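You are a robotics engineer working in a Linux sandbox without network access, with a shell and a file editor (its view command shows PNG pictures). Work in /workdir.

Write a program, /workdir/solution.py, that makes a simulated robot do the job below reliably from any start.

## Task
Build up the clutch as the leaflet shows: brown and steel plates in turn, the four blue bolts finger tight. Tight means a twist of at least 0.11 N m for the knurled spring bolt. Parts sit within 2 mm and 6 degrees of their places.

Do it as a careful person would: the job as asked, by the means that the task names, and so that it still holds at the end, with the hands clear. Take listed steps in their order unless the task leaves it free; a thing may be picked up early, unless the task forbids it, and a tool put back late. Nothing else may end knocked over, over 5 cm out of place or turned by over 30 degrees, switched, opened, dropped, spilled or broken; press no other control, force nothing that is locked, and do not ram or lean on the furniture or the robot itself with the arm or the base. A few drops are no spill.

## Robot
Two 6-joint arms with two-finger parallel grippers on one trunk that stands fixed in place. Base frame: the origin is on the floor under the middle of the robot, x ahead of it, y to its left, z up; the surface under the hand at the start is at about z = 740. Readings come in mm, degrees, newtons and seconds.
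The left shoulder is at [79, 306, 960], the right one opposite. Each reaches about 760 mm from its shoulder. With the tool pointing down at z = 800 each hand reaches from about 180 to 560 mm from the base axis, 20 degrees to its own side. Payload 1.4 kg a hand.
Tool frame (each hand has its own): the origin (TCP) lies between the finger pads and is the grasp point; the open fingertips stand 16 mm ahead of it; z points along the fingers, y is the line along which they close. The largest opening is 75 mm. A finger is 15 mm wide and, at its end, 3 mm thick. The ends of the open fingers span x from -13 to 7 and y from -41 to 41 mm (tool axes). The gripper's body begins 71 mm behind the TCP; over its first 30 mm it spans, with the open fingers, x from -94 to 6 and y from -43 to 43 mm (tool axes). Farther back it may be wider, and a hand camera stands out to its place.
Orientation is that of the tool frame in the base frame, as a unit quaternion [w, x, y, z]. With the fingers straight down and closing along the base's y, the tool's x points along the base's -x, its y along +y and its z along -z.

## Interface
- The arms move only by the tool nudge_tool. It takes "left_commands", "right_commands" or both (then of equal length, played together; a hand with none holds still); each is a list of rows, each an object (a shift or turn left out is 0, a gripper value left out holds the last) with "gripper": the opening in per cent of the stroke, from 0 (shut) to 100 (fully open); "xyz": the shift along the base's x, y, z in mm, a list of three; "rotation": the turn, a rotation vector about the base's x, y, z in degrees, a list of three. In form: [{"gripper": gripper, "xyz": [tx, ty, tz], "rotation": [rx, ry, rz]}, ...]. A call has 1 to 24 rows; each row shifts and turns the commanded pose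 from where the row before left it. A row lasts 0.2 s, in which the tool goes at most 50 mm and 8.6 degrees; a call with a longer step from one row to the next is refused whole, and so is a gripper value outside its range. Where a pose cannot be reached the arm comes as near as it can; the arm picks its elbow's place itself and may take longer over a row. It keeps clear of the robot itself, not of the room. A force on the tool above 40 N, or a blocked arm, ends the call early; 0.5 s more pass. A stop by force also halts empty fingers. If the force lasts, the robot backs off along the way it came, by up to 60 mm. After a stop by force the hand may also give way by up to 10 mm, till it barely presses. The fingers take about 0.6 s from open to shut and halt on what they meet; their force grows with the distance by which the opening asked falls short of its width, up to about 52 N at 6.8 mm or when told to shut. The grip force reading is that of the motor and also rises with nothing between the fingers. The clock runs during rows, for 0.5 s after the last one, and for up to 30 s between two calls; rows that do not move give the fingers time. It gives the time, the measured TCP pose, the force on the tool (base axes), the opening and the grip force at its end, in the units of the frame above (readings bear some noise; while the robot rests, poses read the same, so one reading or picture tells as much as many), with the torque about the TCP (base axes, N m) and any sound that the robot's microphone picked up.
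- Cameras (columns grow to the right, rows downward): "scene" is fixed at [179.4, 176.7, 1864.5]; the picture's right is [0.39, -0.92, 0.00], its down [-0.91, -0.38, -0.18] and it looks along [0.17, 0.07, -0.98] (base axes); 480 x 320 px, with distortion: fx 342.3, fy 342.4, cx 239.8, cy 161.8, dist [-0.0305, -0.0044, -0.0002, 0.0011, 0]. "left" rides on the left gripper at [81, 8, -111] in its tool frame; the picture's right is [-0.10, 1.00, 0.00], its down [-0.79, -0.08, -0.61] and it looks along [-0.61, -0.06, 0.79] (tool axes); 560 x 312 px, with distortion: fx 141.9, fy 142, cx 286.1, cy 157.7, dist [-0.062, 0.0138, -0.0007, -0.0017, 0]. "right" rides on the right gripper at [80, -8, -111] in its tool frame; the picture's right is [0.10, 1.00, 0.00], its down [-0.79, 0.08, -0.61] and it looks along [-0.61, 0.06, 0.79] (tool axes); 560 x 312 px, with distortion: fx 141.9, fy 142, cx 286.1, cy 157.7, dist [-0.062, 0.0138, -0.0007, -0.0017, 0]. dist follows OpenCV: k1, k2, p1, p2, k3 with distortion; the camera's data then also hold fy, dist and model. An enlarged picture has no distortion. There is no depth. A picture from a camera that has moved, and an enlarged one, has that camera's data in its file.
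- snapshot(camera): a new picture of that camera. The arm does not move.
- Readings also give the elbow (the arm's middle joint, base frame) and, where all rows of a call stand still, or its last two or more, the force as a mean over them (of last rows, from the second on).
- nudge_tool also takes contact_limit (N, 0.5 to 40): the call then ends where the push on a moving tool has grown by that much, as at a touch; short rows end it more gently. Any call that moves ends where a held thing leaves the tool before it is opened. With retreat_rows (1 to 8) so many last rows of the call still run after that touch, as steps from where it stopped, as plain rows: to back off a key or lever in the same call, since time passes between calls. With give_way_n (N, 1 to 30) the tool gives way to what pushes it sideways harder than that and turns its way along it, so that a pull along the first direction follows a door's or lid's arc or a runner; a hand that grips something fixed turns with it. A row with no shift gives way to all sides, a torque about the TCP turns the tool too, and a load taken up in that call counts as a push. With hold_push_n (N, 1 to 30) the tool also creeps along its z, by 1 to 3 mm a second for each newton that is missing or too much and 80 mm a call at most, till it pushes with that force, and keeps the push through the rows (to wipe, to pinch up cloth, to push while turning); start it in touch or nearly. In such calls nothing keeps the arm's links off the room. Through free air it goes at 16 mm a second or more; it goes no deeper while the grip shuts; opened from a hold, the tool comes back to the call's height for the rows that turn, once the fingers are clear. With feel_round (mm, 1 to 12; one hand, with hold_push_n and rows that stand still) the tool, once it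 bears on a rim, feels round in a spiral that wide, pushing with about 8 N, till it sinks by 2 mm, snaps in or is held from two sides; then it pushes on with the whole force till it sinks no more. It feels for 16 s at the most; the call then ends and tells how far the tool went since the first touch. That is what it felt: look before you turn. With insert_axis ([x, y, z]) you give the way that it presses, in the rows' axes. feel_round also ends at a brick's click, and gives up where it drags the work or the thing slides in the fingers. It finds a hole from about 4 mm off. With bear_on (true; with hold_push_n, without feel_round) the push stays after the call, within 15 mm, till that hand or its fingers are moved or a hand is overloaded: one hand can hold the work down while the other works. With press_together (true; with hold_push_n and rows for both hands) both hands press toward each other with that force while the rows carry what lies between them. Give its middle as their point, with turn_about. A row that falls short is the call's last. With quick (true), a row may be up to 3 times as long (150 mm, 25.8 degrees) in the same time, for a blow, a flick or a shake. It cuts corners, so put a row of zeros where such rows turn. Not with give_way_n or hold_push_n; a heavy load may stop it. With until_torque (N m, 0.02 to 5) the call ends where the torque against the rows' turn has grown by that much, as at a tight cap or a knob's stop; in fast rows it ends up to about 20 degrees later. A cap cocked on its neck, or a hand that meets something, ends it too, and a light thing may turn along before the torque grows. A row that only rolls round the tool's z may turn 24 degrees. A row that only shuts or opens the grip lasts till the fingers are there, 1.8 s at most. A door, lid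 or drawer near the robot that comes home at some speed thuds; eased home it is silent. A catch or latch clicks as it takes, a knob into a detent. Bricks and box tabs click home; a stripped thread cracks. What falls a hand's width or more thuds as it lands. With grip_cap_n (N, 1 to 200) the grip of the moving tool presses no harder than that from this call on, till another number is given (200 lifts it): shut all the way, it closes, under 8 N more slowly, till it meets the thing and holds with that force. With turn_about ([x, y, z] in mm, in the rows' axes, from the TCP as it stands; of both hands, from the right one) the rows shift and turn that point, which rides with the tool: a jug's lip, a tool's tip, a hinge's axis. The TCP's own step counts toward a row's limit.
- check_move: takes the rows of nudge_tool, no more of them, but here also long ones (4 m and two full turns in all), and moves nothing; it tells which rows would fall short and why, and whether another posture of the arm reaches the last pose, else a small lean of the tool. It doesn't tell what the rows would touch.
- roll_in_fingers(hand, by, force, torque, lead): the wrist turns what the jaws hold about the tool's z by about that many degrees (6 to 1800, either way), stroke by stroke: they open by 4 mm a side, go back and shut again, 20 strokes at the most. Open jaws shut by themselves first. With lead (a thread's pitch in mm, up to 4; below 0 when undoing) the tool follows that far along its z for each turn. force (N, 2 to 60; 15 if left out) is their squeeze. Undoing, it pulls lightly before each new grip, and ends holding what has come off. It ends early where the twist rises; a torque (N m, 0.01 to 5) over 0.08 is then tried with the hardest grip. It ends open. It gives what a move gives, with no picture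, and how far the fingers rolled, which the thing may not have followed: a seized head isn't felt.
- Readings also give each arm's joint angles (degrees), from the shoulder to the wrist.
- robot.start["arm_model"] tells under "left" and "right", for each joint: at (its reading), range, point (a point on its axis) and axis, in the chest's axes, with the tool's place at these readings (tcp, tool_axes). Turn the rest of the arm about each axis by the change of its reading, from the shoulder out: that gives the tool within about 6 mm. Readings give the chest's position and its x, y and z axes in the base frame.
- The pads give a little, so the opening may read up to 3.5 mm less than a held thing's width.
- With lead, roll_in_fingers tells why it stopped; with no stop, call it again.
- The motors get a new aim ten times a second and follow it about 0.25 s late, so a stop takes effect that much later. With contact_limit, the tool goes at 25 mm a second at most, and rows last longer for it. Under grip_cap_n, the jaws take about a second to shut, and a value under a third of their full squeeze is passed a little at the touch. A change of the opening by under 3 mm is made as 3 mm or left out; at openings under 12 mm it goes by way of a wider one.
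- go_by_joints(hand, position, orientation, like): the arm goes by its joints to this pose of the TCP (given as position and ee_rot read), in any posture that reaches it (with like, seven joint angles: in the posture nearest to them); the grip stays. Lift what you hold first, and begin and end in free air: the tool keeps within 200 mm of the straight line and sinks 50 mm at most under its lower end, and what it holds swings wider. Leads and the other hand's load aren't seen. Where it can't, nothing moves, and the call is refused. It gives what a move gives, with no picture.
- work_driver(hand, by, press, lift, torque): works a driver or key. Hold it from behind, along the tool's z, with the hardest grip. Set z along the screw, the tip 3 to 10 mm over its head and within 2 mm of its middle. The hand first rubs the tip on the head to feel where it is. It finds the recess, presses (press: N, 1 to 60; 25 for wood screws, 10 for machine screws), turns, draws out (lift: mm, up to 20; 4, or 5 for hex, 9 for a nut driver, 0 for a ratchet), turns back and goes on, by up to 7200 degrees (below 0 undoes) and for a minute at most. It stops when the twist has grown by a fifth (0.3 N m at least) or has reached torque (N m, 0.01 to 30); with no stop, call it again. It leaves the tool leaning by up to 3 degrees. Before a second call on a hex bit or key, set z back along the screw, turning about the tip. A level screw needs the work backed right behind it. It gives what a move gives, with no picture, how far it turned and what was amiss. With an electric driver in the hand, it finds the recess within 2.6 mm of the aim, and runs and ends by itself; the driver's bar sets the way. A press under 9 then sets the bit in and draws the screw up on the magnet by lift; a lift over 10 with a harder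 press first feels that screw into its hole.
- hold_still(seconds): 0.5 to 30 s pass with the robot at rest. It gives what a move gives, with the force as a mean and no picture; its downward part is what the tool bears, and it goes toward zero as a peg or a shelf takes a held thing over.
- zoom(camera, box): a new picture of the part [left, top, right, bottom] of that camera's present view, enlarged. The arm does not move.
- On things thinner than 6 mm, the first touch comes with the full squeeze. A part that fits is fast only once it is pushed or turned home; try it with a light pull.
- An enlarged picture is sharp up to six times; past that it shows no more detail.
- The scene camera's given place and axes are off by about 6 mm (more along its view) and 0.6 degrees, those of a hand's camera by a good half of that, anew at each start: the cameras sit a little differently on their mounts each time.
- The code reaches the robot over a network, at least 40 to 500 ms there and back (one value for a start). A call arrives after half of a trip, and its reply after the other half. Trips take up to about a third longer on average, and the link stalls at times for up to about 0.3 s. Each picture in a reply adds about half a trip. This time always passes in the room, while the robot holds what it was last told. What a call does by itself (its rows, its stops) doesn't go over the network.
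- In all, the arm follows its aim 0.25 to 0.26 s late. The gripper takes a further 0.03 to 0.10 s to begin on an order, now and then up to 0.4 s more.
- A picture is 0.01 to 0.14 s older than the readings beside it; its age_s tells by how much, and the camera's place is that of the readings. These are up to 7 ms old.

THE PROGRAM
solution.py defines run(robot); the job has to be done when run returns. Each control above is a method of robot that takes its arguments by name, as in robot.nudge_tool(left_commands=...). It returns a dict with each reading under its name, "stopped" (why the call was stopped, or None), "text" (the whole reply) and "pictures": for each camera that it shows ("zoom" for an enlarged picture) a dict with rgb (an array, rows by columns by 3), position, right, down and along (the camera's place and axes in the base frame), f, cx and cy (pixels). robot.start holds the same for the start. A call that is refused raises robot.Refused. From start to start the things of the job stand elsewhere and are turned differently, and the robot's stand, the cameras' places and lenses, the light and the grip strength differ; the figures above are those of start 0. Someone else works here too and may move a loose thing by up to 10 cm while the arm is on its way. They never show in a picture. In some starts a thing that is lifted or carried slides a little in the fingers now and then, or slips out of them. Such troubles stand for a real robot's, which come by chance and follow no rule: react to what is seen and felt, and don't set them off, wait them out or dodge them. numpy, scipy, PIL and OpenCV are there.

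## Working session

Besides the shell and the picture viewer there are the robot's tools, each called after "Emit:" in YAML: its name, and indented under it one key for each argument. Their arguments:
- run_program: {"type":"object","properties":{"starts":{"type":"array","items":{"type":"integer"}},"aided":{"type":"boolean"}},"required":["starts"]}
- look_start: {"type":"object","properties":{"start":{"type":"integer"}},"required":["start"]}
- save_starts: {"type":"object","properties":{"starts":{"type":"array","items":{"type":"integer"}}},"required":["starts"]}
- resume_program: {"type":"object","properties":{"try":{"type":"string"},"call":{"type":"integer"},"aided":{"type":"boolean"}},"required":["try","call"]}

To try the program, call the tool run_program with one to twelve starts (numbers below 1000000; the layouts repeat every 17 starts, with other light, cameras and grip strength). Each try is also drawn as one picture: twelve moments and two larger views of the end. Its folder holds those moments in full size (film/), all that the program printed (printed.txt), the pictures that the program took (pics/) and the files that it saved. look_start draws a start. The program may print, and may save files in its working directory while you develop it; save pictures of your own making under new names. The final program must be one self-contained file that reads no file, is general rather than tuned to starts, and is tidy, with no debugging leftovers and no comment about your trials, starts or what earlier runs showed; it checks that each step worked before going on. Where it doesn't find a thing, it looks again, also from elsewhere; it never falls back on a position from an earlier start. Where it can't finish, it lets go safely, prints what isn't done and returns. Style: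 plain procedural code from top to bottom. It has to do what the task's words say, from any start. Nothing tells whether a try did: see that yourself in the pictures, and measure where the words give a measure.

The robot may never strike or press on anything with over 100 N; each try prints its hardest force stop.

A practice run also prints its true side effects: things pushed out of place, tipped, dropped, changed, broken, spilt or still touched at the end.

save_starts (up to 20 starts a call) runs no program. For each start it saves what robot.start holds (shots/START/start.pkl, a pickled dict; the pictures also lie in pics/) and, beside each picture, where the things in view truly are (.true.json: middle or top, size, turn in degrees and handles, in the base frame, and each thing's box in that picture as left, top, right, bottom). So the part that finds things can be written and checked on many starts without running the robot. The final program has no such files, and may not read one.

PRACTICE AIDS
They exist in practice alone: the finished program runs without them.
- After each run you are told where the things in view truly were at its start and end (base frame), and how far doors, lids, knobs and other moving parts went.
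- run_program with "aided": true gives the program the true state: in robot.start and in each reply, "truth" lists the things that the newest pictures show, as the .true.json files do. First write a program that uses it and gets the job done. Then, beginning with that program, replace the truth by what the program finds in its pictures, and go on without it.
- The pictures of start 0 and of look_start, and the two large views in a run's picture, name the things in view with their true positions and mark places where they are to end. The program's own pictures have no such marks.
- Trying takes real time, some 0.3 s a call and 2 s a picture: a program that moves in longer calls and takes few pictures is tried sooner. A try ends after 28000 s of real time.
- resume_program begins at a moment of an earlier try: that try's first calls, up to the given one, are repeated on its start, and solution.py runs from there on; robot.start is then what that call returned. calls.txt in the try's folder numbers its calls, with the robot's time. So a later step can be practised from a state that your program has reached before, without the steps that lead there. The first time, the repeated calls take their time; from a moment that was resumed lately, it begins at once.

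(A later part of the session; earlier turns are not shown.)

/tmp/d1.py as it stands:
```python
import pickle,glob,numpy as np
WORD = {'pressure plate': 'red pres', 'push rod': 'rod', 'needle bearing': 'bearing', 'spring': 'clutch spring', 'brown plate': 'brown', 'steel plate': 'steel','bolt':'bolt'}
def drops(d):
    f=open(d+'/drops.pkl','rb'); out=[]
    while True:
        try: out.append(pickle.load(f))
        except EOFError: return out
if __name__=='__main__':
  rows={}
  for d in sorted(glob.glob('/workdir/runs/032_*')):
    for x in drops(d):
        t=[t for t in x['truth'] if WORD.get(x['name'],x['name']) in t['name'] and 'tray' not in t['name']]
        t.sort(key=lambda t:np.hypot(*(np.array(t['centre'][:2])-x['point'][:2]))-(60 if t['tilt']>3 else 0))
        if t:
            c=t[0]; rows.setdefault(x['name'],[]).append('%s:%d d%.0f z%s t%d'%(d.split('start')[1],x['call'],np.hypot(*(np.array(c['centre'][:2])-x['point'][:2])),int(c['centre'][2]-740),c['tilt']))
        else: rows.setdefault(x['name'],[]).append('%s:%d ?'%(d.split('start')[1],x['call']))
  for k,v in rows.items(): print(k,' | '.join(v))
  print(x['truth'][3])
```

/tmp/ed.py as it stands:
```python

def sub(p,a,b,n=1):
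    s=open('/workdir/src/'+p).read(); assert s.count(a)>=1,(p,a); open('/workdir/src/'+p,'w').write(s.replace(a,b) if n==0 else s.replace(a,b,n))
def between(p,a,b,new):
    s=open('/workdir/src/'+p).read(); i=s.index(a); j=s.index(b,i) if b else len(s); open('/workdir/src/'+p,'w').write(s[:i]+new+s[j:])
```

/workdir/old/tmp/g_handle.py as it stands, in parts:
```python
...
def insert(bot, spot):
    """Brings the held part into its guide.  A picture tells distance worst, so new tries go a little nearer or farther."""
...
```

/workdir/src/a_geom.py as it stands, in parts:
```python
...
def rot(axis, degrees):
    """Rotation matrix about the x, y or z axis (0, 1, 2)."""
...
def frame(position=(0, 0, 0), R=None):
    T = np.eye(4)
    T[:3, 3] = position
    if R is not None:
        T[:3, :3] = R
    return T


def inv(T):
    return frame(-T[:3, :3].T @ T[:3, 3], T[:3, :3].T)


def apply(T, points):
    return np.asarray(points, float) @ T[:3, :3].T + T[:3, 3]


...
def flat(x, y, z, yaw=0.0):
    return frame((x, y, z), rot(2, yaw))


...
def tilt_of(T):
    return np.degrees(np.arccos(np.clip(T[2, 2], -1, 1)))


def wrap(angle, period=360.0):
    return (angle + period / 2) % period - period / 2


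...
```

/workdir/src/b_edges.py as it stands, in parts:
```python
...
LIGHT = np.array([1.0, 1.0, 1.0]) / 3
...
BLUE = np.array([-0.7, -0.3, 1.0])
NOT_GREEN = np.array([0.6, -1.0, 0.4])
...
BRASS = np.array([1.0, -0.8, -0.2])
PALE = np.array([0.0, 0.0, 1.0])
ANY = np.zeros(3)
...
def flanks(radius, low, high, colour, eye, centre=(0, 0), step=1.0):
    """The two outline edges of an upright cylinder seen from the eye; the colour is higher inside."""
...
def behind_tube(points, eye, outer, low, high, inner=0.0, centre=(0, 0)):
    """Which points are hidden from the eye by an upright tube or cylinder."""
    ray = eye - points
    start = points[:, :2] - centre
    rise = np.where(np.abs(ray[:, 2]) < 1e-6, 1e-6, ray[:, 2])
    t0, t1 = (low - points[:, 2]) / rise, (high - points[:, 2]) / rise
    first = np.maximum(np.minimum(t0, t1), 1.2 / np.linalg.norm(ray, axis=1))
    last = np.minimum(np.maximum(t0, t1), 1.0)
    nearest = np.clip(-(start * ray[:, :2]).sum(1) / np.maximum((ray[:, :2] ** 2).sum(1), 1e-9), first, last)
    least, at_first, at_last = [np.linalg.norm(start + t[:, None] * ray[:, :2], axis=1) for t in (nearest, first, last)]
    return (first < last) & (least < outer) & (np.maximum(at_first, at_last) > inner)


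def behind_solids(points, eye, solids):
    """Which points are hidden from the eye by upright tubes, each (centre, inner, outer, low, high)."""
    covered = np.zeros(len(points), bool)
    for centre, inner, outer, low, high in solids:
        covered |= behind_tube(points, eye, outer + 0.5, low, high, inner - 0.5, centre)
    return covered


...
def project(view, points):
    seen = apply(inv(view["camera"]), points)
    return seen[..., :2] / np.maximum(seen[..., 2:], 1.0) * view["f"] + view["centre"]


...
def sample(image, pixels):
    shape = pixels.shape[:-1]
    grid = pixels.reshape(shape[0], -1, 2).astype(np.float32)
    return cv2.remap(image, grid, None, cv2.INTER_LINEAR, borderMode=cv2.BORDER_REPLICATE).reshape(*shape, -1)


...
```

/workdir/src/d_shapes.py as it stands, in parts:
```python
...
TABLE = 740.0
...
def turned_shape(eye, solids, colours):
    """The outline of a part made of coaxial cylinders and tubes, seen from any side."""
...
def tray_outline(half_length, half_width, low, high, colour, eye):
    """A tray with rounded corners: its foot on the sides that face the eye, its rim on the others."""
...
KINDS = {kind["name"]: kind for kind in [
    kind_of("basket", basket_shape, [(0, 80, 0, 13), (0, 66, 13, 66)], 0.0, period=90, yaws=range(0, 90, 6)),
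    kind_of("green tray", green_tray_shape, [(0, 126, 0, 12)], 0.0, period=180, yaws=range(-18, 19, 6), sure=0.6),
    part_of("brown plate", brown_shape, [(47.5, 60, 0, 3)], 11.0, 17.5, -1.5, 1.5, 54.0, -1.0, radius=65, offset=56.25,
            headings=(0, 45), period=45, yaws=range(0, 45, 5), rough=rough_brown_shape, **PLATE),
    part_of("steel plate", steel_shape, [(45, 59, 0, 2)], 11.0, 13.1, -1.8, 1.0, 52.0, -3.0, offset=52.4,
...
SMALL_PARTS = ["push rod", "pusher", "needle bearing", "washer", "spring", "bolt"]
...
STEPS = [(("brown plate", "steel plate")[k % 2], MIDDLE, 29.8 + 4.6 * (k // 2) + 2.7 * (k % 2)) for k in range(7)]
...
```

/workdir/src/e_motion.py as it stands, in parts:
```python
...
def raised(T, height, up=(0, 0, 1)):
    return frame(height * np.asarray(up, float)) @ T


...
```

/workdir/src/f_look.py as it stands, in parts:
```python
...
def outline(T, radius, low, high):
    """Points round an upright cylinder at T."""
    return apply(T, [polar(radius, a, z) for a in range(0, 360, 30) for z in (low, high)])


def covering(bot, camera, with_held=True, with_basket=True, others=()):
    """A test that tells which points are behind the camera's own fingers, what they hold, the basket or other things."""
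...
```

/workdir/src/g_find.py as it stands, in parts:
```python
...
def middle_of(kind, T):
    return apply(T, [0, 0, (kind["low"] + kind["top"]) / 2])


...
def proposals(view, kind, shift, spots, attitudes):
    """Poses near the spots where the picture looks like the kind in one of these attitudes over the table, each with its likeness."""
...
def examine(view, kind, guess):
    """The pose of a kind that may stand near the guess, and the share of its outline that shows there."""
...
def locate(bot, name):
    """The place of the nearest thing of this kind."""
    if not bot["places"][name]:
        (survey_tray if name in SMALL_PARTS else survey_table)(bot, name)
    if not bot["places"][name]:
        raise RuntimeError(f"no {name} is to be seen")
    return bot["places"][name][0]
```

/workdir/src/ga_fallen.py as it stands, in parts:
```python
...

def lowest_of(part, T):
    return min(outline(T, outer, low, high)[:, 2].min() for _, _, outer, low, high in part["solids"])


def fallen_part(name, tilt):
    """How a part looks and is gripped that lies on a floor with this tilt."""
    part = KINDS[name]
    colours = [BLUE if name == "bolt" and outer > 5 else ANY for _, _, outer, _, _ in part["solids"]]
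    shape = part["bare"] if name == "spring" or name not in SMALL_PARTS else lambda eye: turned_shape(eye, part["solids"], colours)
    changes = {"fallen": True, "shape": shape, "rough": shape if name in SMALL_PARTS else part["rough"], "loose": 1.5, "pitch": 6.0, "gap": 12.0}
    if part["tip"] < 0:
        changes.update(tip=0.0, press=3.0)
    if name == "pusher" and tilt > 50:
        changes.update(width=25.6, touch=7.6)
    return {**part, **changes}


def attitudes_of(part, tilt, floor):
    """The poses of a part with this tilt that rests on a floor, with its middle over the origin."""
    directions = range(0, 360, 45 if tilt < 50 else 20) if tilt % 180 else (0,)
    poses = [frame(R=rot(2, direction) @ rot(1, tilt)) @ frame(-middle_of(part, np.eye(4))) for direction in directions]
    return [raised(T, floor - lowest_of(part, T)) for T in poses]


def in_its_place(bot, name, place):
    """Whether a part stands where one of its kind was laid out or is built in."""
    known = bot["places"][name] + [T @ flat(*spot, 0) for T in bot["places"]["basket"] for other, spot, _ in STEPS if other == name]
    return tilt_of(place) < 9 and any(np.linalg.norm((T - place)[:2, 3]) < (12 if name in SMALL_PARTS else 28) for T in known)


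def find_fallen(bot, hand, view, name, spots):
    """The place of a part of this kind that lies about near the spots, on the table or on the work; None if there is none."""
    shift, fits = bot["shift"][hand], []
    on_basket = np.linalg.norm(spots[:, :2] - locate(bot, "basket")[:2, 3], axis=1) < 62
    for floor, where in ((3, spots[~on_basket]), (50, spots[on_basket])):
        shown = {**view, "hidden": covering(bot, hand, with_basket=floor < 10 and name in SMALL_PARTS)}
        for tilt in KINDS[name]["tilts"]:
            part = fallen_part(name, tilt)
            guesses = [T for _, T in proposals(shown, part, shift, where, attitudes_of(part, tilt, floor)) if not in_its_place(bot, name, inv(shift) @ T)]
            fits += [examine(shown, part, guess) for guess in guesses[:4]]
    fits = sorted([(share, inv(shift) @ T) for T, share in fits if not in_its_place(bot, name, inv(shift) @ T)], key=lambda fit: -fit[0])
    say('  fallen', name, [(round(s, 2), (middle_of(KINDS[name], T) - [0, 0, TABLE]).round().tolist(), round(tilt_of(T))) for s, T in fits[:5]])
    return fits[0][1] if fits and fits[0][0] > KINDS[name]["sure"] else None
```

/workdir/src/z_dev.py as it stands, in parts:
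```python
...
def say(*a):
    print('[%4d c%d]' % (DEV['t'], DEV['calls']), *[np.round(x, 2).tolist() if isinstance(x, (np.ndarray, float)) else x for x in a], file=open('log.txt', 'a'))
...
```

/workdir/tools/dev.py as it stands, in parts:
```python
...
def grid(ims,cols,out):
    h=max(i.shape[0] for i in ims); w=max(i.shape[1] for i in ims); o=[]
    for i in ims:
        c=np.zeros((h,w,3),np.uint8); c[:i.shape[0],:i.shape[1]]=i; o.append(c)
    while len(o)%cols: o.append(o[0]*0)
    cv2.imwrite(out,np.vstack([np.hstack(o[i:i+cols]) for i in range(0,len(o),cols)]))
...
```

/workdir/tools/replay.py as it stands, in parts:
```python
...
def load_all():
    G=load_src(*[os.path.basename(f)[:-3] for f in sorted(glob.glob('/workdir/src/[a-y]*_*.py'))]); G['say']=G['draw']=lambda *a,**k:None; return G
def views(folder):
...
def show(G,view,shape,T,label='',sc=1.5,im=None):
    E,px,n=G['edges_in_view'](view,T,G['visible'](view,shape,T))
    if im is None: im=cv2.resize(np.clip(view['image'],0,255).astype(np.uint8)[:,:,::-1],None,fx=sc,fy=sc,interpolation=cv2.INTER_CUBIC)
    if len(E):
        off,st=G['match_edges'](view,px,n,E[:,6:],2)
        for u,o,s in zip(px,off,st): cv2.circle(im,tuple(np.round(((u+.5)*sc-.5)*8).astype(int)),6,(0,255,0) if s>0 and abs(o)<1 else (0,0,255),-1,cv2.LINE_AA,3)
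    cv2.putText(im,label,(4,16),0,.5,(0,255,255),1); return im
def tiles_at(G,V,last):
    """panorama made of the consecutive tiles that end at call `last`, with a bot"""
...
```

```bash
cd /workdir; cat > /tmp/e2.py <<'E'
exec(open('/tmp/ed.py').read())
between('ga_fallen.py','def fallen_part(','def attitudes_of','''def fallen_part(name, tilt, colour):
    """How a part is gripped that lies on a floor with this tilt, and how it looks if it stands out by this colour."""
    part = KINDS[name]
    colours = [ANY if name == "bolt" and outer < 5 else colour for _, _, outer, _, _ in part["solids"]]
    changes = {"fallen": True, "loose": 1.5, "pitch": 6.0, "gap": 12.0}
    if colour is not None:
        changes["shape"] = changes["rough"] = lambda eye: turned_shape(eye, part["solids"], colours)
    if part["tip"] < 0:
        changes.update(tip=0.0, press=3.0)
    if name == "pusher" and tilt > 50:
        changes.update(width=25.6, touch=7.6)
    return {**part, **changes}


''')
between('ga_fallen.py','def find_fallen(',None,'''def find_fallen(bot, hand, view, name, spots):
    """A part of this kind that lies about near the spots, on the table or on the work, and its place; None if there is none."""
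    shift, fits = bot["shift"][hand], []
    on_basket = np.linalg.norm(spots[:, :2] - locate(bot, "basket")[:2, 3], axis=1) < 62
    for floor, where in ((3, spots[~on_basket]), (50, spots[on_basket])):
        shown = {**view, "hidden": covering(bot, hand, with_basket=floor < 10 and name in SMALL_PARTS)}
        for tilt in KINDS[name]["tilts"]:
            for colour in CONTRASTS.get(name, [None]):
                part = fallen_part(name, tilt, colour)
                guesses = [T for _, T in proposals(shown, part, shift, where, attitudes_of(part, tilt, floor)) if not in_its_place(bot, name, inv(shift) @ T)]
                fits += [(*examine(shown, part, guess), part) for guess in guesses[:3]]
    fits = sorted([(share, inv(shift) @ T, part) for T, share, part in fits if not in_its_place(bot, name, inv(shift) @ T)], key=lambda fit: -fit[0])
    say('  fallen', name, [(round(s, 2), (middle_of(KINDS[name], T) - [0, 0, TABLE]).round().tolist(), round(tilt_of(T))) for s, T, _ in fits[:8]])
    return fits[0][1:] if fits and fits[0][0] > 0.5 else None
''')
sub('ga_fallen.py','def lowest_of','''METAL = [0.3 * NOT_GREEN, 0.3 * PALE, -0.3 * LIGHT]
CONTRASTS = {"push rod": METAL, "pusher": METAL, "washer": METAL, "needle bearing": [0.3 * BRASS, 0.3 * PALE], "bolt": [0.3 * BLUE]}


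def lowest_of''')
E
python3 /tmp/e2.py; cat > /tmp/d4.py <<'E'
import sys; sys.path.insert(0,'/workdir/tools'); sys.path.insert(0,'/tmp')
from replay import *
from d1 import drops,WORD
G=load_all(); ims=[]; names=sys.argv[1].split(','); 
if len(sys.argv)>3: exec(sys.argv[3],G)
for name in names:
  for s in (0,2,3,5,7,9,10,13):
    d='/workdir/runs/032_start%d'%s; V=views(d)
    for x in drops(d):
        if x['name']!=name: continue
        bot,view=tiles_at(G,V,x['call'])
        bot['places']={**{k:[] for k in G['KINDS']},**bot['places']}; bot['held']={'left':None}
        sh=bot['shift']['left']; out=[]
        tr=[t for t in x['truth'] if WORD.get(name,name) in t['name'] and 'tray' not in t['name']]
        off=bot['places']['basket'][0][:3,3]-[t for t in x['truth'] if 'basket' in t['name']][0]['centre']; off[2]=0
        gt=bot['places']['green tray'][0]; gt=gt@G['flat'](0,0,0,180*(gt[0,0]<0))
        if name=='bolt': bot['places']['bolt']=[gt@G['flat'](0,y,18) for y in (-78,-26,26,78)]
        elif name[0] in 'sb':
            first=[t for t in drops(d)[0]['truth'] if WORD[name] in t['name'] and 'tray' not in t['name']]
            bot['places'][name]=[G['flat'](*(t['centre']+off)) for t in first if np.hypot(*(t['centre']+off-x['source'][:3,3])[:2])>25]
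        G['say']=lambda *a: out.append(a[2])
        t0=time.time(); r=G['find_fallen'](bot,'left',view,name,G['spots_round'](x['point'],150)); dt=time.time()-t0
        def mark(b):
            m=[t for t in tr if np.hypot(*(t['centre']+off-b)[:2])<15]
            return '[T%d]'%m[0]['tilt'] if m else '(%d,%d,%d)'%tuple(b)
        print(s,name[:6],'%.0fs'%dt,' '.join('%.2f%st%d'%(a,mark(b),c) for a,b,c in out[0][:6]),flush=True)
        if r is not None:
            T,part=r; big=part['radius']>30
            p=G['close_up'](view,G['middle_of'](part,sh@T),85 if big else 30,0.85 if big else 0.3)
            ims.append(show(G,p,part['shape'],sh@T,'%d %.2f t%d'%(s,out[0][0][0],G['tilt_of'](T)),1.2))
grid(ims,8,sys.argv[2])
E
python3 /tmp/d4.py "bolt,push rod" /tmp/m1.png > /tmp/o1.txt 2>&1 & python3 /tmp/d4.py "pusher,needle bearing,washer" /tmp/m2.png; wait; cat /tmp/o1.txt
```

```text
0 pusher 30s 0.86[T0]t1 0.73[T0]t6 0.62[T0]t175 0.59(262,224,21)t6 0.54(262,223,18)t125 0.53(262,225,17)t174
2 pusher 41s 0.58(405,68,-10)t140 0.58[T0]t2 0.53[T0]t178 0.47(394,-35,7)t173 0.45(395,22,9)t174 0.44(394,-32,9)t169
3 pusher 41s 0.63[T0]t4 0.60[T0]t176 0.59(262,47,14)t4 0.58(262,49,12)t173 0.58(262,47,13)t121 0.57(321,85,-12)t140
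5 pusher 30s 0.61[T123]t127 0.49(356,234,0)t169 0.45(292,133,11)t170 0.42(314,298,-12)t139 0.41(298,185,7)t135 0.40(293,131,5)t174
7 pusher 27s 0.58(370,191,-13)t142 0.55(372,74,-10)t138 0.55(317,32,9)t176 0.54(373,16,-10)t134 0.51(317,32,14)t1 0.45(363,28,10)t177
9 pusher 28s 0.66(373,143,9)t4 0.63[T0]t6 0.62[T0]t2 0.59[T0]t179 0.57(373,90,6)t113 0.57(372,92,5)t175
10 pusher 25s 0.77[T0]t5 0.72[T0]t5 0.60[T0]t175 0.58(250,33,18)t6 0.55(250,33,17)t125 0.54(250,35,16)t171
13 pusher 28s 0.64[T0]t3 0.60[T0]t179 0.56(366,18,-10)t138 0.55(312,-72,13)t2 0.52(359,-84,6)t172 0.51(363,-40,-9)t133
0 needle 13s 0.86[T180]t3 0.82[T180]t28 0.81[T180]t29 0.00(279,327,18)t2 0.00(324,323,0)t25 0.00(310,202,-20)t12
2 needle 14s 0.67[T27]t29 0.67[T27]t29 0.67[T27]t29 0.64[T27]t31 0.00(345,-21,13)t1 0.00(433,78,14)t1
3 needle 14s 0.82[T180]t42 0.82[T180]t42 0.81[T180]t2 0.81[T180]t36 0.76[T180]t47 0.75[T180]t5
5 needle 14s 0.80[T180]t18 0.79[T180]t19 0.79[T180]t2 0.00(250,144,16)t1 0.00(250,143,14)t1 0.00(351,237,22)t7
7 needle 14s 0.85[T0]t52 0.77[T0]t4 0.77[T0]t53 0.77[T0]t2 0.76[T0]t1 0.75[T0]t50
10 needle 12s 0.68[T180]t1 0.68[T180]t5 0.67[T180]t1 0.67[T180]t52 0.00(462,88,4)t0 0.00(643,26,5)t8
13 needle 14s 0.68[T0]t0 0.67[T0]t57 0.65[T0]t2 0.00(415,-43,-10)t13 0.00(420,29,5)t18 0.00(403,84,22)t3
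0 washer 19s 0.85[T39]t28 0.83[T39]t27 0.81[T39]t39 0.81[T39]t39 0.73(444,277,60)t55 0.73[T39]t26
2 washer 18s 0.97[T180]t1 0.90[T180]t54 0.85[T180]t0 0.85[T180]t1 0.83[T180]t53 0.67(409,76,-9)t36
3 washer 17s 0.92[T180]t2 0.91[T180]t1 0.84(575,92,53)t38 0.83[T180]t53 0.68(526,134,67)t42 0.66(373,196,-8)t43
5 washer 20s 1.00[T180]t1 0.90[T180]t2 0.84[T180]t59 0.68(297,125,-13)t33 0.68(304,182,-22)t28 0.67(304,182,-23)t26
7 washer 19s 0.75(582,126,52)t37 0.75(567,126,62)t38 0.70(555,92,60)t47 0.69[T133]t48 0.67(370,136,-9)t34 0.66(369,78,-5)t37
9 washer 21s 0.81(381,196,9)t2 0.75(381,196,10)t37 0.74(381,196,10)t37 0.70(378,195,18)t38 0.70(378,195,17)t37 0.70(379,195,17)t1
10 washer 17s 1.00[T180]t2 0.96[T180]t45 0.91[T180]t47 0.87(250,136,13)t11 0.85[T180]t1 0.85[T180]t45
13 washer 17s 0.64(551,52,69)t42 0.62(409,-5,-20)t37 0.61(409,-4,-20)t38 0.61(547,11,57)t43 0.52(409,81,7)t47 0.50(409,81,6)t46
0 bolt 27s 0.95(363,259,20)t177 0.89(363,259,8)t2 0.84(330,377,14)t53 0.69(324,324,8)t50 0.69(370,257,2)t55 0.67(326,370,32)t179
0 bolt 23s 0.96(346,230,12)t7 0.93(362,259,21)t177 0.91(363,259,9)t2 0.76(330,376,14)t51 0.72(323,324,12)t53 0.72(324,367,23)t119
2 bolt 29s 0.89(393,-32,19)t79 0.88(395,22,19)t64 0.83(393,-31,20)t84 0.77(446,147,18)t62 0.75(390,-25,28)t175 0.74(392,84,24)t115
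2 bolt 22s 0.86(396,23,20)t64 0.86(393,-31,21)t83 0.84(449,146,13)t59 0.81(393,-30,19)t68 0.77(396,23,21)t72 0.74(458,141,21)t121
3 bolt 21s 0.80(398,143,3)t94 0.79(396,144,8)t90 0.71(319,143,14)t54 0.67(316,146,25)t172 0.55(397,144,10)t9 0.53(473,195,5)t112
3 bolt 19s 0.86(397,145,7)t93 0.82(424,89,2)t68 0.81(398,144,5)t94 0.76(432,98,7)t87 0.61(430,100,10)t109 0.55(397,145,11)t9
5 bolt 22s 1.00(276,311,10)t1 0.95(276,311,23)t178 0.83(294,132,18)t60 0.81(300,183,15)t52 0.75(293,143,24)t109 0.73(292,143,24)t110
5 bolt 18s 1.00(302,270,10)t4 0.99(277,312,10)t7 0.98(302,270,21)t177 0.92(276,311,21)t175 0.89(294,132,17)t55 0.72(292,142,23)t118
7 bolt 15s 0.73(496,138,44)t15 0.61(494,140,55)t48 0.57(503,135,51)t109 0.51(471,103,20)t116 0.51(494,140,56)t167 0.42(504,132,45)t88
7 bolt 19s 0.85(364,82,21)t59 0.78(365,81,20)t70 0.74(364,28,17)t65 0.70(362,33,27)t176 0.69(357,40,24)t100 0.69(361,85,29)t175
9 bolt 18s 0.89(419,141,20)t62 0.89(484,212,11)t92 0.85(420,89,19)t67 0.84(484,207,1)t57 0.82(420,89,20)t77 0.78(420,194,20)t63
9 bolt 20s 0.90(485,212,9)t91 0.88(420,141,18)t56 0.86(419,89,19)t63 0.81(469,187,11)t94 0.73(420,141,18)t62 0.69(464,188,20)t105
10 bolt 16s 0.98(329,185,5)t13 0.93(326,186,16)t168 0.88(298,78,12)t54 0.68(296,87,18)t122 0.68(297,81,21)t173 0.65(296,139,15)t125
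10 bolt 20s 0.91(327,186,7)t13 0.88(325,186,17)t168 0.86(296,26,18)t60 0.84(297,78,14)t52 0.75(325,139,4)t92 0.71(294,37,22)t110
13 bolt 16s 0.86(357,27,18)t58 0.76(357,-26,18)t65 0.73(360,-72,20)t60 0.72(358,27,19)t64 0.69(355,33,30)t179 0.66(353,37,26)t117
13 bolt 19s 0.96(399,10,5)t4 0.95(399,10,17)t174 0.87(358,-25,19)t64 0.85(359,-79,17)t70 0.84(404,4,6)t63 0.82(358,-78,21)t85
0 push r 19s 0.77(246,318,28)t7 0.69(243,296,19)t7 0.66(454,256,66)t6 0.55(474,245,44)t92 0.53(468,285,64)t0 0.51(471,296,52)t87
2 push r 14s 0.61(446,158,11)t2 0.56(561,117,53)t83 0.56(515,75,6)t90 0.55(515,75,7)t88 0.54(562,117,52)t97 0.52(460,118,9)t85
3 push r 16s 0.82[T0]t1 0.62(450,91,-10)t79 0.60(464,163,58)t1 0.58(452,166,82)t5 0.57(450,92,-10)t98 0.54(449,187,55)t2
5 push r 16s 0.89(443,231,84)t8 0.74(352,290,27)t5 0.73[T0]t0 0.70(463,225,61)t79 0.69[T0]t1 0.68(444,239,76)t4
7 push r 14s 0.81(542,74,16)t5 0.80(480,-16,21)t93 0.79(484,-15,21)t79 0.68[T90]t17 0.62(541,57,30)t2 0.57(499,98,64)t7
9 push r 14s 0.79(484,221,2)t89 0.64(560,145,62)t2 0.59(344,395,-6)t91 0.55(340,387,8)t87 0.53(526,131,5)t84 0.48(531,114,6)t97
10 push r 14s 1.00(520,130,22)t8 0.59(453,122,72)t3 0.54[T81]t4 0.51(497,143,56)t8 0.50[T81]t91 0.48[T81]t89
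13 push r 17s 0.85[T90]t93 0.85[T90]t87 0.70[T90]t83 0.66[T90]t98 0.58(479,40,87)t1 0.55(535,76,65)t84
```

```bash
cd /workdir; cat > /tmp/e3.py <<'E'
exec(open('/tmp/ed.py').read())
between('d_shapes.py','def turned_shape(','def tray_outline(','''def turned_shape(eye, solids, colours):
    """The outline of a part made of coaxial cylinders, seen from any side.  Edges in front of the part itself take any contrast."""
    edges = []
    for (_, _, radius, low, high), colour in zip(solids, colours):
        near = np.degrees(np.arccos(radius / max(radius, np.hypot(*eye[:2]))))
        edges.append(flanks(radius, low + 0.8, high - 0.8, colour, eye))
        for z, outward in ((low, -1), (high, 1)):
            side = np.sign(eye[2] - z)
            rim, half = (far_arc, 180 - near) if side == outward else (near_arc, near)
            edges.append(rim(radius - 0.3, z - 0.2 * outward, side * colour, eye, half=half, step=radius / 12))
    edges = np.vstack(edges)
    cores = [(centre, 0, radius - 1.3, low + 0.4, high - 0.4) for centre, _, radius, low, high in solids]
    edges[behind_solids(edges[:, :3], 2 * edges[:, :3] - eye, cores), 6:] = ANY
    return edges[~behind_solids(edges[:, :3], eye, cores)]


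''')
open('/workdir/src/ga_fallen.py','w').write('''

# ---------------------------------------------------------------- finding a part that has fallen

METAL = [0.5 * NOT_GREEN, 0.4 * LIGHT, -0.4 * LIGHT]
CONTRASTS = {"push rod": METAL, "pusher": METAL, "bolt": [0.5 * BLUE]}
STRIKING = ["brown plate", "steel plate", "pressure plate", "spring", "bolt"]


def lowest_of(part, T):
    return min(outline(T, outer, low, high)[:, 2].min() for _, _, outer, low, high in part["solids"])


def fallen_parts(name, tilt):
    """How a part is gripped that lies on a floor with this tilt, once for each way in which it may stand out from it."""
    part = {**KINDS[name], "fallen": True, "loose": 1.5, "pitch": 6.0, "gap": 12.0}
    if part["tip"] < 0:
        part.update(tip=0.0, press=3.0)
    if name == "pusher" and tilt > 50:
        part.update(width=25.6, touch=7.6)
    if tilt == 0 or name not in CONTRASTS:
        return [{**part, "shape": part["bare"], "rough": part["bare"] if name in SMALL_PARTS else part["rough"]}]
    colours = [[ANY if name == "bolt" and radius < 5 else colour for _, _, radius, _, _ in part["solids"]] for colour in CONTRASTS[name]]
    shapes = [lambda eye, colour=colour: turned_shape(eye, part["solids"], colour) for colour in colours]
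    return [{**part, "shape": shape, "rough": shape} for shape in shapes]


def attitudes_of(part, tilt, floor):
    """The poses of a part with this tilt that rests on a floor, with its middle over the origin."""
    directions = range(0, 360, 45 if tilt < 50 else 20) if tilt % 180 else (0,)
    poses = [frame(R=rot(2, direction) @ rot(1, tilt)) @ frame(-middle_of(part, np.eye(4))) for direction in directions]
    return [raised(T, floor - lowest_of(part, T)) for T in poses]


def accounted_for(bot, eye, part, place):
    """Whether what an eye sees at this place is a thing that stands where it was laid out or built in."""
    small, ray = part["name"] in SMALL_PARTS, middle_of(part, place) - eye
    known = [(name, T) for name in KINDS for T in bot["places"][name] if "width" in KINDS[name]]
    known += [(name, locate(bot, "basket") @ flat(*spot, height)) for name, spot, height in STEPS[:len(STEPS) - len(bot["steps"])]]
    apart = [np.linalg.norm(np.cross(middle_of(KINDS[name], T) - eye, ray)) for name, T in known if (name in SMALL_PARTS) == small]
    return min(apart, default=np.inf) / np.linalg.norm(ray) < (10 if small else 28 * (tilt_of(place) < 9))


def grey_enough(view, part, pose):
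    """Tells bare steel from the trays' rails and sockets."""
    if part["name"] not in ("push rod", "pusher", "washer"):
        return True
    points = np.vstack([outline(pose, (inner + outer) / 2, 0.2 * low + 0.8 * high, (low + high) / 2) for _, inner, outer, low, high in part["solids"]])
    colours = sample(view["image"], project(view, points)[None])[0].astype(float)
    return ((np.ptp(colours, axis=1) < 0.22 * colours.max(1) + 4) & (colours.max(1) > 55)).mean() > 0.7


def find_fallen(bot, hand, view, name, spots):
    """How to handle a part of this kind that lies about near the spots, and its place; None if the picture shows none."""
    back, found = inv(bot["shift"][hand]), []
    eye = apply(back, view["camera"][:3, 3])
    on_basket = np.linalg.norm(spots[:, :2] - locate(bot, "basket")[:2, 3], axis=1) < 66
    for floor, where in [(4, spots[~on_basket])] + [(48, spots[on_basket])] * (name in STRIKING):
        for tilt in KINDS[name]["tilts"]:
            for part in fallen_parts(name, tilt):
                guesses = proposals(view, part, bot["shift"][hand], where, attitudes_of(part, tilt, floor))
                for guess in [T for _, T in guesses if not accounted_for(bot, eye, part, back @ T) and grey_enough(view, part, T)][:3]:
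                    pose, share = examine(view, part, guess)
                    place = back @ pose
                    astray = max(0.0, abs(lowest_of(part, place) - TABLE - floor - 1) - 8)
                    leaning = abs(wrap(tilt_of(place), 90)) > 12
                    if not accounted_for(bot, eye, part, place) and grey_enough(view, part, pose) and (tilt > 50) == (tilt_of(place) > 55):
                        found.append((share - 0.03 * astray - 0.07 * leaning, part, place))
    found.sort(key=lambda entry: -entry[0])
    say('  fallen', name, [(round(s, 2), (middle_of(KINDS[name], T) - [0, 0, TABLE]).round().tolist(), round(tilt_of(T))) for s, _, T in found[:8]])
    return found[0][1:] if found and found[0][0] > 0.5 else None
''')
E
python3 /tmp/e3.py; cat > /tmp/d4.py <<'E'
import sys; sys.path.insert(0,'/workdir/tools'); sys.path.insert(0,'/tmp')
from replay import *
from d1 import drops,WORD
G=load_all(); ims=[]; names=sys.argv[1].split(','); 
if len(sys.argv)>3: exec(sys.argv[3],G)
for name in names:
  for s in (0,2,3,5,7,9,10,13):
    d='/workdir/runs/032_start%d'%s; V=views(d); D=drops(d)
    for k,x in enumerate(D):
        if x['name']!=name: continue
        bot,view=tiles_at(G,V,x['call'])
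        bot['places']={**{k:[] for k in G['KINDS']},**bot['places']}; bot['held']={'left':None}
        sh=bot['shift']['left']; out=[]
        tr=[t for t in x['truth'] if WORD.get(name,name) in t['name'] and 'tray' not in t['name']]
        off=bot['places']['basket'][0][:3,3]-[t for t in x['truth'] if 'basket' in t['name']][0]['centre']; off[2]=0
        gt=bot['places']['green tray'][0]; gt=gt@G['flat'](0,0,0,180*(gt[0,0]<0))
        gone=[y['source'][:2,3] for y in D[:k+1]]
        here=lambda p: all(np.hypot(*(p[:2]-g))>22 for g in gone)
        for n,P in {'bolt':[(0,y) for y in (-78,-26,26,78)],'pusher':[(-44,26)],'needle bearing':[(-44,-26)],'washer':[(-44,-78)]}.items():
            bot['places'][n]=[T for T in [gt@G['flat'](*p,G['KINDS'][n]['rest']) for p in P] if here(T[:3,3])]
        for n in ('spring','brown plate','steel plate'):
            bot['places'][n]=[G['flat'](*(t['centre']+off)[:2],740+G['KINDS'][n]['rest']) for t in D[0]['truth'] if WORD[n] in t['name'] and 'tray' not in t['name'] and here(t['centre']+off)]
        G['say']=lambda *a: out.append(a[2])
        t0=time.time(); r=G['find_fallen'](bot,'left',view,name,G['spots_round'](x['point'],150)); dt=time.time()-t0
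        def mark(b):
            m=[t for t in tr if np.hypot(*(t['centre']+off-b)[:2])<15]
            return '[T%d z%+d]'%(m[0]['tilt'],b[2]-m[0]['centre'][2]+740) if m else '(%d,%d,%d)'%tuple(b)
        print(s,name[:6],'%.0fs'%dt,' '.join('%.2f%st%d'%(a,mark(b),c) for a,b,c in out[0][:4]),flush=True)
        if r is not None:
            part,T=r; big=part['radius']>30
            p=G['close_up'](view,G['middle_of'](part,sh@T),85 if big else 30,0.85 if big else 0.3)
            ims.append(show(G,p,part['shape'],sh@T,'%d %.2f t%d'%(s,out[0][0][0],G['tilt_of'](T)),1.2))
grid(ims,8,sys.argv[2])
E
sed -i 's/    ray = eye - points$/    ray = eye - points/' src/b_edges.py
python3 /tmp/d4.py "bolt,push rod" /tmp/m1.png > /tmp/o1.txt 2>&1 & python3 /tmp/d4.py "pusher,needle bearing,washer" /tmp/m2.png; wait; cat /tmp/o1.txt; python3 -c "
import cv2,numpy as np
a,b=cv2.imread('/tmp/m1.png'),cv2.imread('/tmp/m2.png'); cv2.imwrite('/tmp/m.png',np.vstack([a,b]))"
```

```text
0 pusher 17s 0.82[T0 z+2]t1 0.66[T0 z+5]t171 0.63(352,205,11)t175 0.57[T0 z+2]t165
2 pusher 18s 0.88[T0 z+0]t1 0.64[T0 z+4]t176 0.50[T0 z+5]t117 0.46[T0 z-9]t120
3 pusher 18s 0.90[T0 z-4]t1 0.64(356,50,9)t179 0.62[T0 z+2]t167 0.60[T0 z-8]t169
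5 pusher 19s 0.77[T123 z-4]t127 0.64(340,129,11)t174 0.49(444,285,14)t127 0.48(445,197,13)t133
7 pusher 15s 0.59(405,33,20)t179 0.51(409,30,19)t180 0.49(562,170,16)t176 0.48(407,33,18)t127
9 pusher 13s 0.79[T0 z+1]t1 0.55(470,103,14)t173 0.52(471,102,15)t10 0.50(466,104,11)t171
10 pusher 12s 0.86[T0 z-1]t1 0.59[T0 z+5]t174 0.53(345,176,10)t118 0.52[T0 z-2]t162
13 pusher 11s 0.77[T0 z+2]t1 0.57[T0 z-3]t173 0.57(402,-75,17)t178 0.51(397,-66,17)t173
0 needle 2s 1.00[T180 z+2]t3 0.93[T180 z+3]t27 0.93[T180 z+4]t29 0.00(280,327,15)t8
2 needle 2s 0.93[T27 z-2]t26 0.93[T27 z-1]t26 0.35[T27 z+4]t44 0.00(437,77,7)t1
3 needle 3s 1.00[T180 z-1]t2 0.91[T180 z+1]t42 0.88[T180 z+0]t41 0.00(286,139,7)t3
5 needle 3s 0.92[T180 z-1]t2 0.84[T180 z+0]t16 0.84[T180 z+1]t19 0.00(495,219,15)t11
7 needle 2s 1.00[T0 z+1]t0 0.90[T0 z+2]t53 0.88[T0 z+1]t52 0.00(577,148,5)t0
10 needle 2s 0.86[T180 z-2]t1 0.86[T180 z-3]t1 0.54[T180 z+0]t55 0.00(605,31,4)t8
13 needle 2s 0.96[T0 z+1]t0 0.93[T0 z+0]t1 0.00(490,28,5)t0 -0.07(403,-83,10)t50
0 washer 2s 0.93[T39 z+1]t27 0.93[T39 z+2]t28 0.84(280,326,15)t6 0.83[T39 z+3]t37
2 washer 2s 1.00[T180 z-3]t0 0.69(436,77,9)t2 0.68(436,77,9)t1 0.53[T180 z-3]t53
3 washer 2s 1.00[T180 z-3]t1 1.00[T180 z-2]t2 0.64[T180 z+0]t52 0.37(633,35,6)t1
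5 washer 2s 1.00[T180 z-3]t1 1.00[T180 z-3]t0 0.51(338,133,16)t51 0.45(344,125,4)t20
7 washer 2s 0.68[T133 z-2]t47 0.47(415,137,3)t4 0.43(415,24,3)t6 0.30(505,-62,12)t26
9 washer 2s 0.82(382,196,8)t4 0.81(382,196,8)t2 0.77(382,196,9)t37 0.53(470,143,12)t46
10 washer 3s 1.00[T180 z-1]t1 0.97(250,136,11)t10 0.93[T180 z+2]t47 0.90[T180 z+1]t46
13 washer 3s 0.55(408,81,7)t48 0.52(409,81,6)t47 0.44(404,-83,10)t49 0.28(413,80,-4)t6
0 bolt 17s 0.94(361,260,25)t177 0.87(360,260,21)t8 0.56(359,263,16)t127 0.53(328,311,9)t91
0 bolt 17s 0.99(345,230,19)t1 0.92(361,260,25)t177 0.87(360,260,22)t9 0.59(368,259,13)t65
2 bolt 16s 0.65(446,147,17)t64 0.63(542,13,18)t177 0.63(561,85,68)t115 0.56(459,141,20)t116
2 bolt 16s 1.00(394,80,19)t0 0.80(398,78,24)t59 0.67(456,145,2)t62 0.57(457,141,21)t120
3 bolt 12s 0.80(395,145,11)t92 0.79(407,141,11)t89 0.59(495,204,17)t169 0.53(398,145,22)t173
3 bolt 16s 0.80(396,145,9)t94 0.75(423,90,4)t67 0.62(463,199,58)t97 0.59(389,148,24)t113
5 bolt 11s 0.97(276,311,26)t2 0.93(276,311,26)t177 0.58(479,398,14)t175 0.56(417,236,15)t110
5 bolt 11s 0.96(301,269,26)t4 0.94(302,270,23)t178 0.92(276,309,27)t9 0.88(276,310,25)t176
7 bolt 9s 0.80(494,139,49)t21 0.76(502,138,48)t69 0.59(500,136,55)t106 0.58(501,136,54)t107
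7 bolt 15s 0.98(359,138,18)t0 0.84(491,140,51)t19 0.81(501,139,50)t72 0.56(493,135,58)t94
9 bolt 13s 0.91(484,212,11)t88 0.77(473,213,8)t25 0.64(589,348,16)t3 0.55(553,133,57)t92
9 bolt 15s 0.93(485,212,8)t88 0.79(465,187,18)t92 0.76(478,188,18)t90 0.64(472,213,25)t168
10 bolt 11s 0.99(325,187,20)t11 0.82(326,186,20)t176 0.62(358,341,15)t81 0.50(424,320,14)t119
10 bolt 14s 0.99(323,186,21)t11 0.86(324,186,22)t176 0.68(325,139,3)t78 0.60(325,139,1)t96
13 bolt 13s 0.57(427,61,3)t91 0.53(443,46,17)t66 0.51(413,67,14)t65 0.50(457,47,20)t113
13 bolt 16s 0.98(397,12,21)t174 0.97(397,12,12)t12 0.84(402,6,11)t63 0.77(426,63,9)t91
0 push r 13s 0.68[T0 z+16]t0 0.67(479,242,2)t89 0.63(468,249,5)t89 0.58(479,238,0)t88
2 push r 11s 0.66(539,116,23)t5 0.47(450,21,17)t80 0.39[T26 z-21]t84 0.30(417,166,8)t90
3 push r 14s 0.98[T0 z+5]t0 0.45(439,99,10)t88 0.45(441,97,9)t84 0.44(250,306,2)t88
5 push r 13s 0.68[T0 z+11]t0 0.43(269,348,2)t97 0.41(269,348,1)t83 0.33(344,129,18)t88
7 push r 9s 0.90(561,160,13)t90 0.87[T90 z-3]t98 0.85[T90 z-4]t86 0.66[T90 z+13]t2
9 push r 13s 0.81[T0 z+1]t1 0.62(522,147,24)t8 0.59[T0 z-13]t103 0.51(273,325,2)t89
10 push r 9s 0.67(521,151,20)t4 0.50(475,163,24)t8 0.00(462,94,22)t0 0.00(478,90,8)t90
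13 push r 8s 0.91[T90 z+0]t96 0.91[T90 z+1]t84 0.81(563,73,24)t5 0.61[T90 z-5]t89
```

View /tmp/m.png

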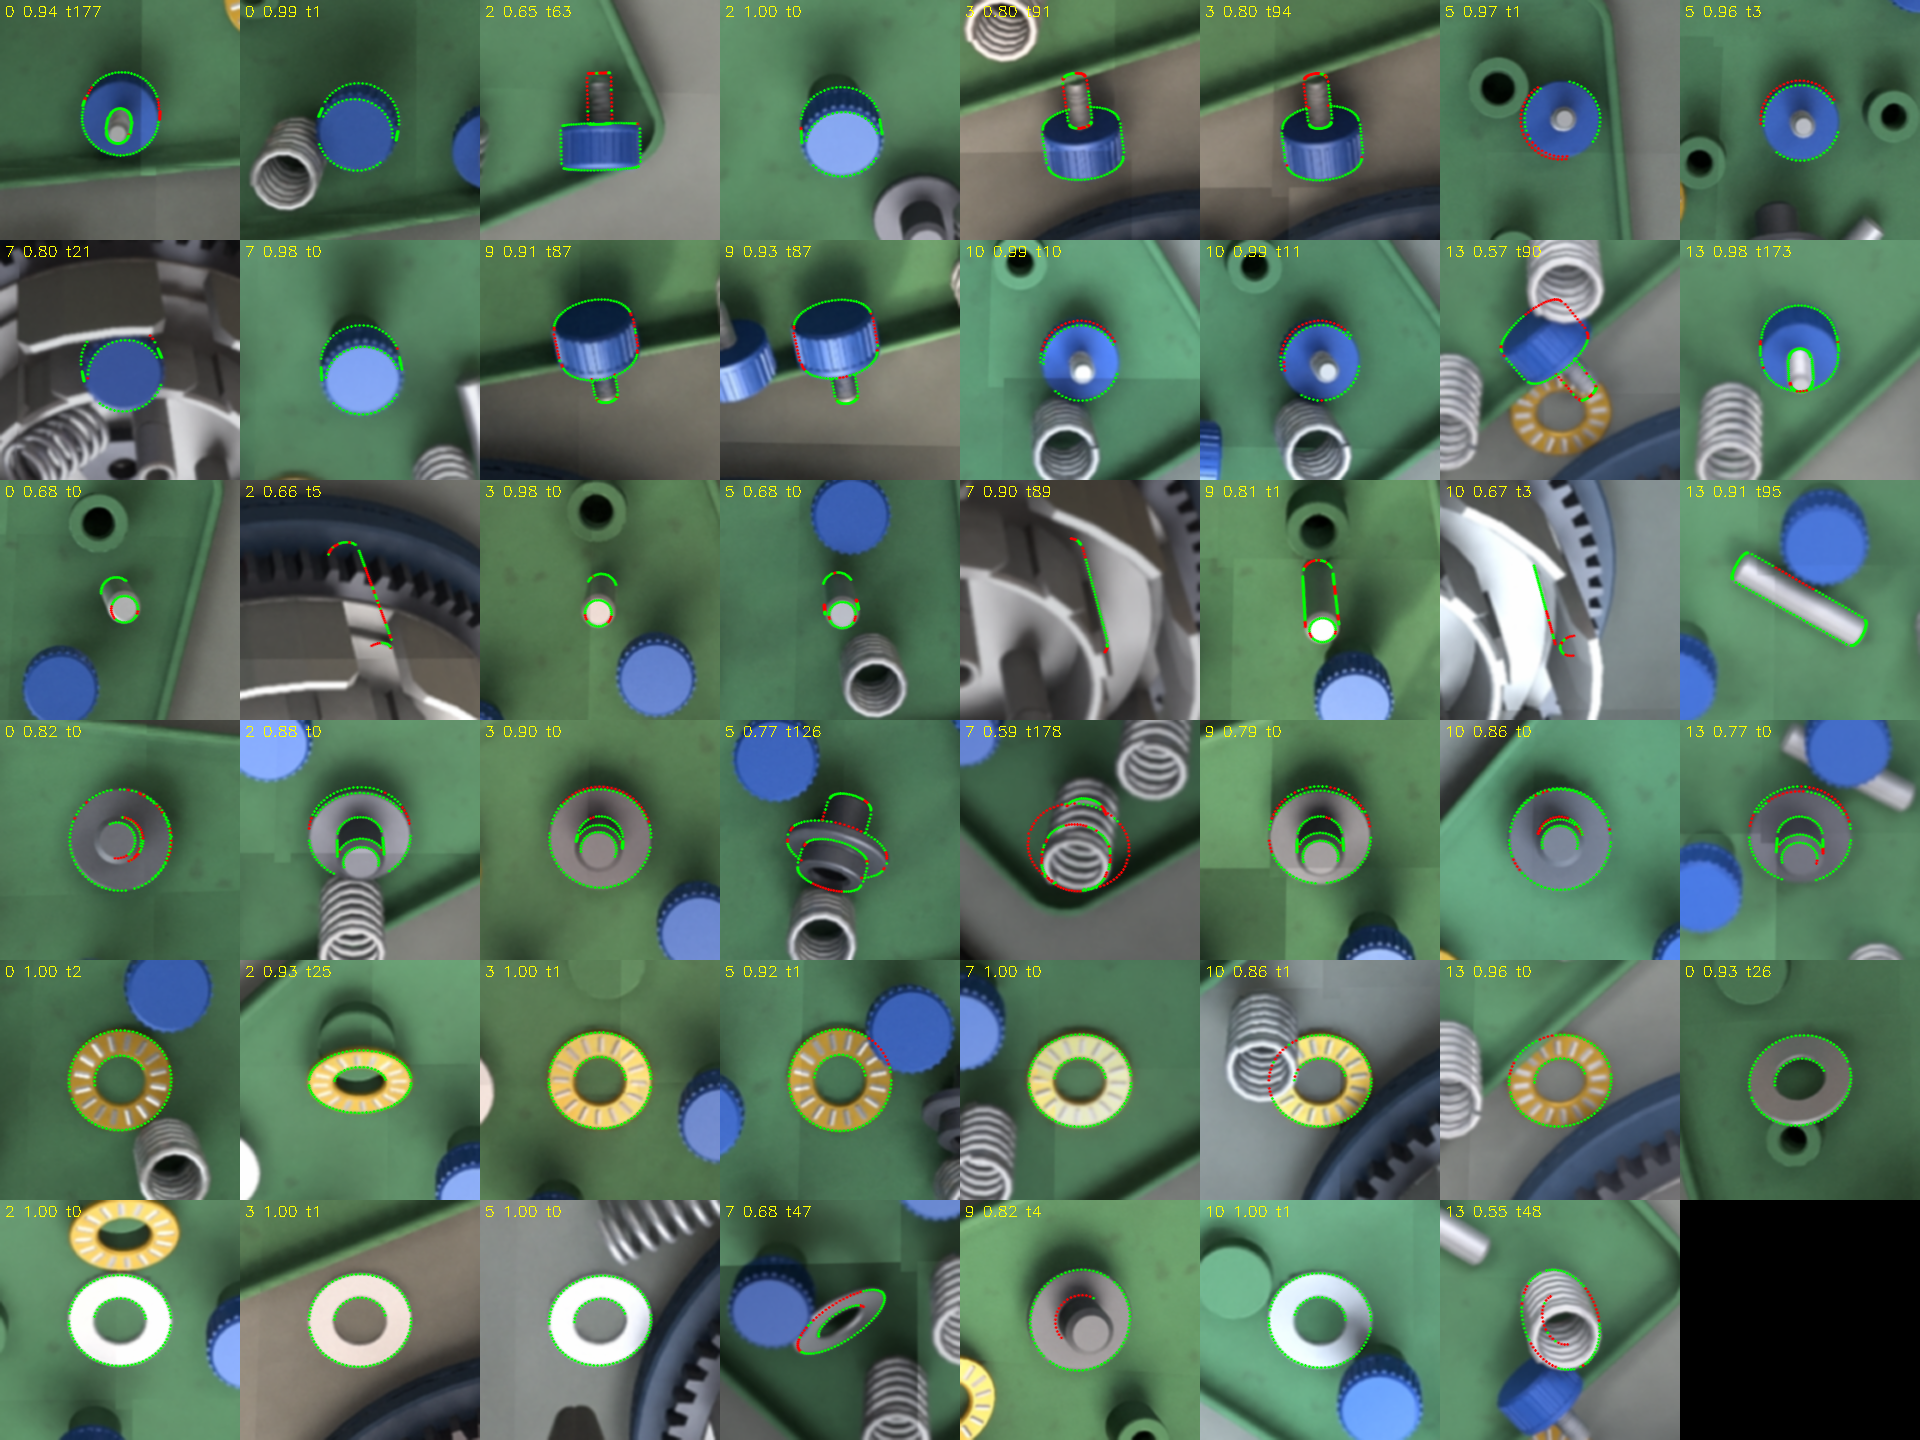

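```bash
cd /workdir; cat > /tmp/e4.py <<'E'
exec(open('/tmp/ed.py').read())
between('ga_fallen.py','def grey_enough(','def find_fallen(','''def right_colour(view, part, pose):
    """Tells bare steel from the trays' rails and sockets, and a bolt's blue top from its underside with the shank."""
    if part["name"] == "bolt":
        red, _, blue = sample(view["image"], project(view, outline(pose, 2, 9, 10.8))[None])[0].astype(float).T
        return tilt_of(pose) > 50 or (blue > 1.3 * red).mean() > 0.8
    if part["name"] not in ("push rod", "pusher", "washer"):
        return True
    points = np.vstack([outline(pose, (inner + outer) / 2, 0.2 * low + 0.8 * high, (low + high) / 2) for _, inner, outer, low, high in part["solids"]])
    colours = sample(view["image"], project(view, points)[None])[0].astype(float)
    return ((np.ptp(colours, axis=1) < 0.22 * colours.max(1) + 4) & (colours.max(1) > 55) & ~view["hidden"](points)).mean() > 0.7


''')
sub('ga_fallen.py','grey_enough','right_colour',0)
E
python3 /tmp/e4.py; python3 /tmp/d4.py "spring" /tmp/m1.png > /tmp/o1.txt 2>&1 & python3 /tmp/d4.py "brown plate,steel plate" /tmp/m2.png; wait; cat /tmp/o1.txt; python3 -c "
import cv2,numpy as np
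a,b=cv2.imread('/tmp/m1.png'),cv2.imread('/tmp/m2.png'); cv2.imwrite('/tmp/m.png',np.vstack([a,b]))"
```

```text
0 brown  28s 0.99[T2 z+0]t1 0.99[T2 z+0]t1 0.99[T2 z+0]t2 0.60[T2 z+0]t1
2 brown  25s 0.89[T24 z-1]t24 0.83[T24 z-1]t24 0.23(560,150,20)t12 0.22[T24 z-21]t2
3 brown  28s 0.93[T23 z-1]t23 0.93[T23 z-1]t23 0.93[T23 z-1]t23 0.25[T23 z-33]t4
5 brown  29s 0.98[T7 z-1]t7 0.97[T7 z-1]t7 0.28[T7 z-15]t7 0.17(357,261,3)t3
7 brown  24s 1.00[T2 z+0]t2 1.00[T2 z+0]t2 1.00[T2 z+0]t2 0.22[T2 z+29]t36
9 brown  18s 0.92[T20 z-1]t20 0.26[T20 z+13]t24 0.24(548,170,56)t1 0.23[T20 z+6]t27
10 brown  25s 1.00[T1 z+0]t1 1.00[T1 z+0]t1 1.00[T1 z+0]t2 1.00[T1 z+0]t1
13 brown  22s 1.00[T0 z+1]t0 1.00[T0 z+1]t0 1.00[T0 z+1]t0 0.61[T0 z+1]t0
0 steel  22s 0.97[T10 z+0]t9 0.97[T10 z+0]t9 0.97[T10 z+0]t9 0.97[T10 z+0]t9
2 steel  18s 0.56[T44 z+0]t44 0.17(669,63,33)t28 0.16(592,97,52)t1 0.16(551,-10,16)t3
3 steel  21s 0.17(325,-72,34)t21 0.16(302,-208,9)t5 0.15(393,-186,1)t2 0.15(356,-208,9)t4
5 steel  21s 1.00[T0 z+0]t0 1.00[T0 z+0]t0 1.00[T0 z+0]t0 1.00[T0 z+0]t0
7 steel  20s 0.24(546,56,12)t14 0.19(550,121,60)t2 0.18(612,108,39)t29 0.14(484,142,82)t39
9 steel  20s 0.15[T0 z+16]t13 0.15(408,-169,6)t0 0.15[T0 z+29]t54 0.13[T0 z+18]t24
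10 steel  21s 0.22(623,88,34)t27 0.20(469,97,60)t4 0.18(577,63,82)t39 0.16[T39 z-12]t10
0 spring 6s 0.78(349,212,22)t2 0.53[T90 z+5]t86 0.51[T90 z+3]t94 0.42[T90 z+13]t80
0 spring 9s 0.79(348,212,23)t1 0.72[T0 z+2]t2 0.64[T90 z+2]t89 0.64[T90 z+2]t92
2 spring 8s 0.80[T90 z+5]t90 0.77[T90 z+5]t91 0.47(379,272,15)t8 0.34(506,127,61)t91
2 spring 8s 0.90(447,-9,21)t1 0.65[T93 z+0]t87 0.46(451,-16,10)t97 0.31[T93 z+5]t90
3 spring 9s 0.92(349,58,21)t0 0.82[T0 z+3]t1 0.22(498,183,71)t96 0.22(455,107,68)t5
3 spring 9s 0.91(350,57,20)t0 0.77[T0 z+3]t1 0.60[T180 z+1]t1 0.46(359,41,7)t86
5 spring 10s 0.58[T73 z+4]t98 0.31[T73 z-4]t88 0.31(256,302,18)t6 0.29(478,210,57)t86
5 spring 10s 0.88(337,135,20)t1 0.54[T90 z+1]t90 0.51[T90 z+3]t93 0.32(471,196,66)t93
7 spring 11s 0.91(403,36,21)t0 0.41(407,29,27)t1 0.30(409,26,1)t93 0.27[T140 z+14]t92
7 spring 10s 0.90(404,36,18)t1 0.84[T0 z+0]t1 0.40(406,35,15)t86 0.36(424,132,6)t92
9 spring 9s 0.92(471,102,21)t0 0.84[T0 z+1]t1 0.60(475,99,21)t81 0.27(602,273,16)t89
9 spring 9s 0.92(471,101,20)t0 0.87[T0 z+2]t0 0.47(384,158,14)t21 0.29(515,109,64)t10
10 spring 9s 0.88(338,33,19)t1 0.64[T0 z+1]t2 0.36(483,158,18)t95 0.32(346,19,3)t94
10 spring 7s 0.79[T0 z+4]t1 0.68[T0 z+3]t1 0.32(252,184,20)t2 0.26(459,31,9)t84
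13 spring 6s 0.88(398,-68,22)t0 0.85[T0 z+3]t1 0.58(398,-68,22)t96 0.48(399,-69,24)t85
13 spring 7s 0.91(399,-68,21)t0 0.78[T0 z+1]t1 0.35[T0 z+0]t3 0.24[T140 z+11]t3
```

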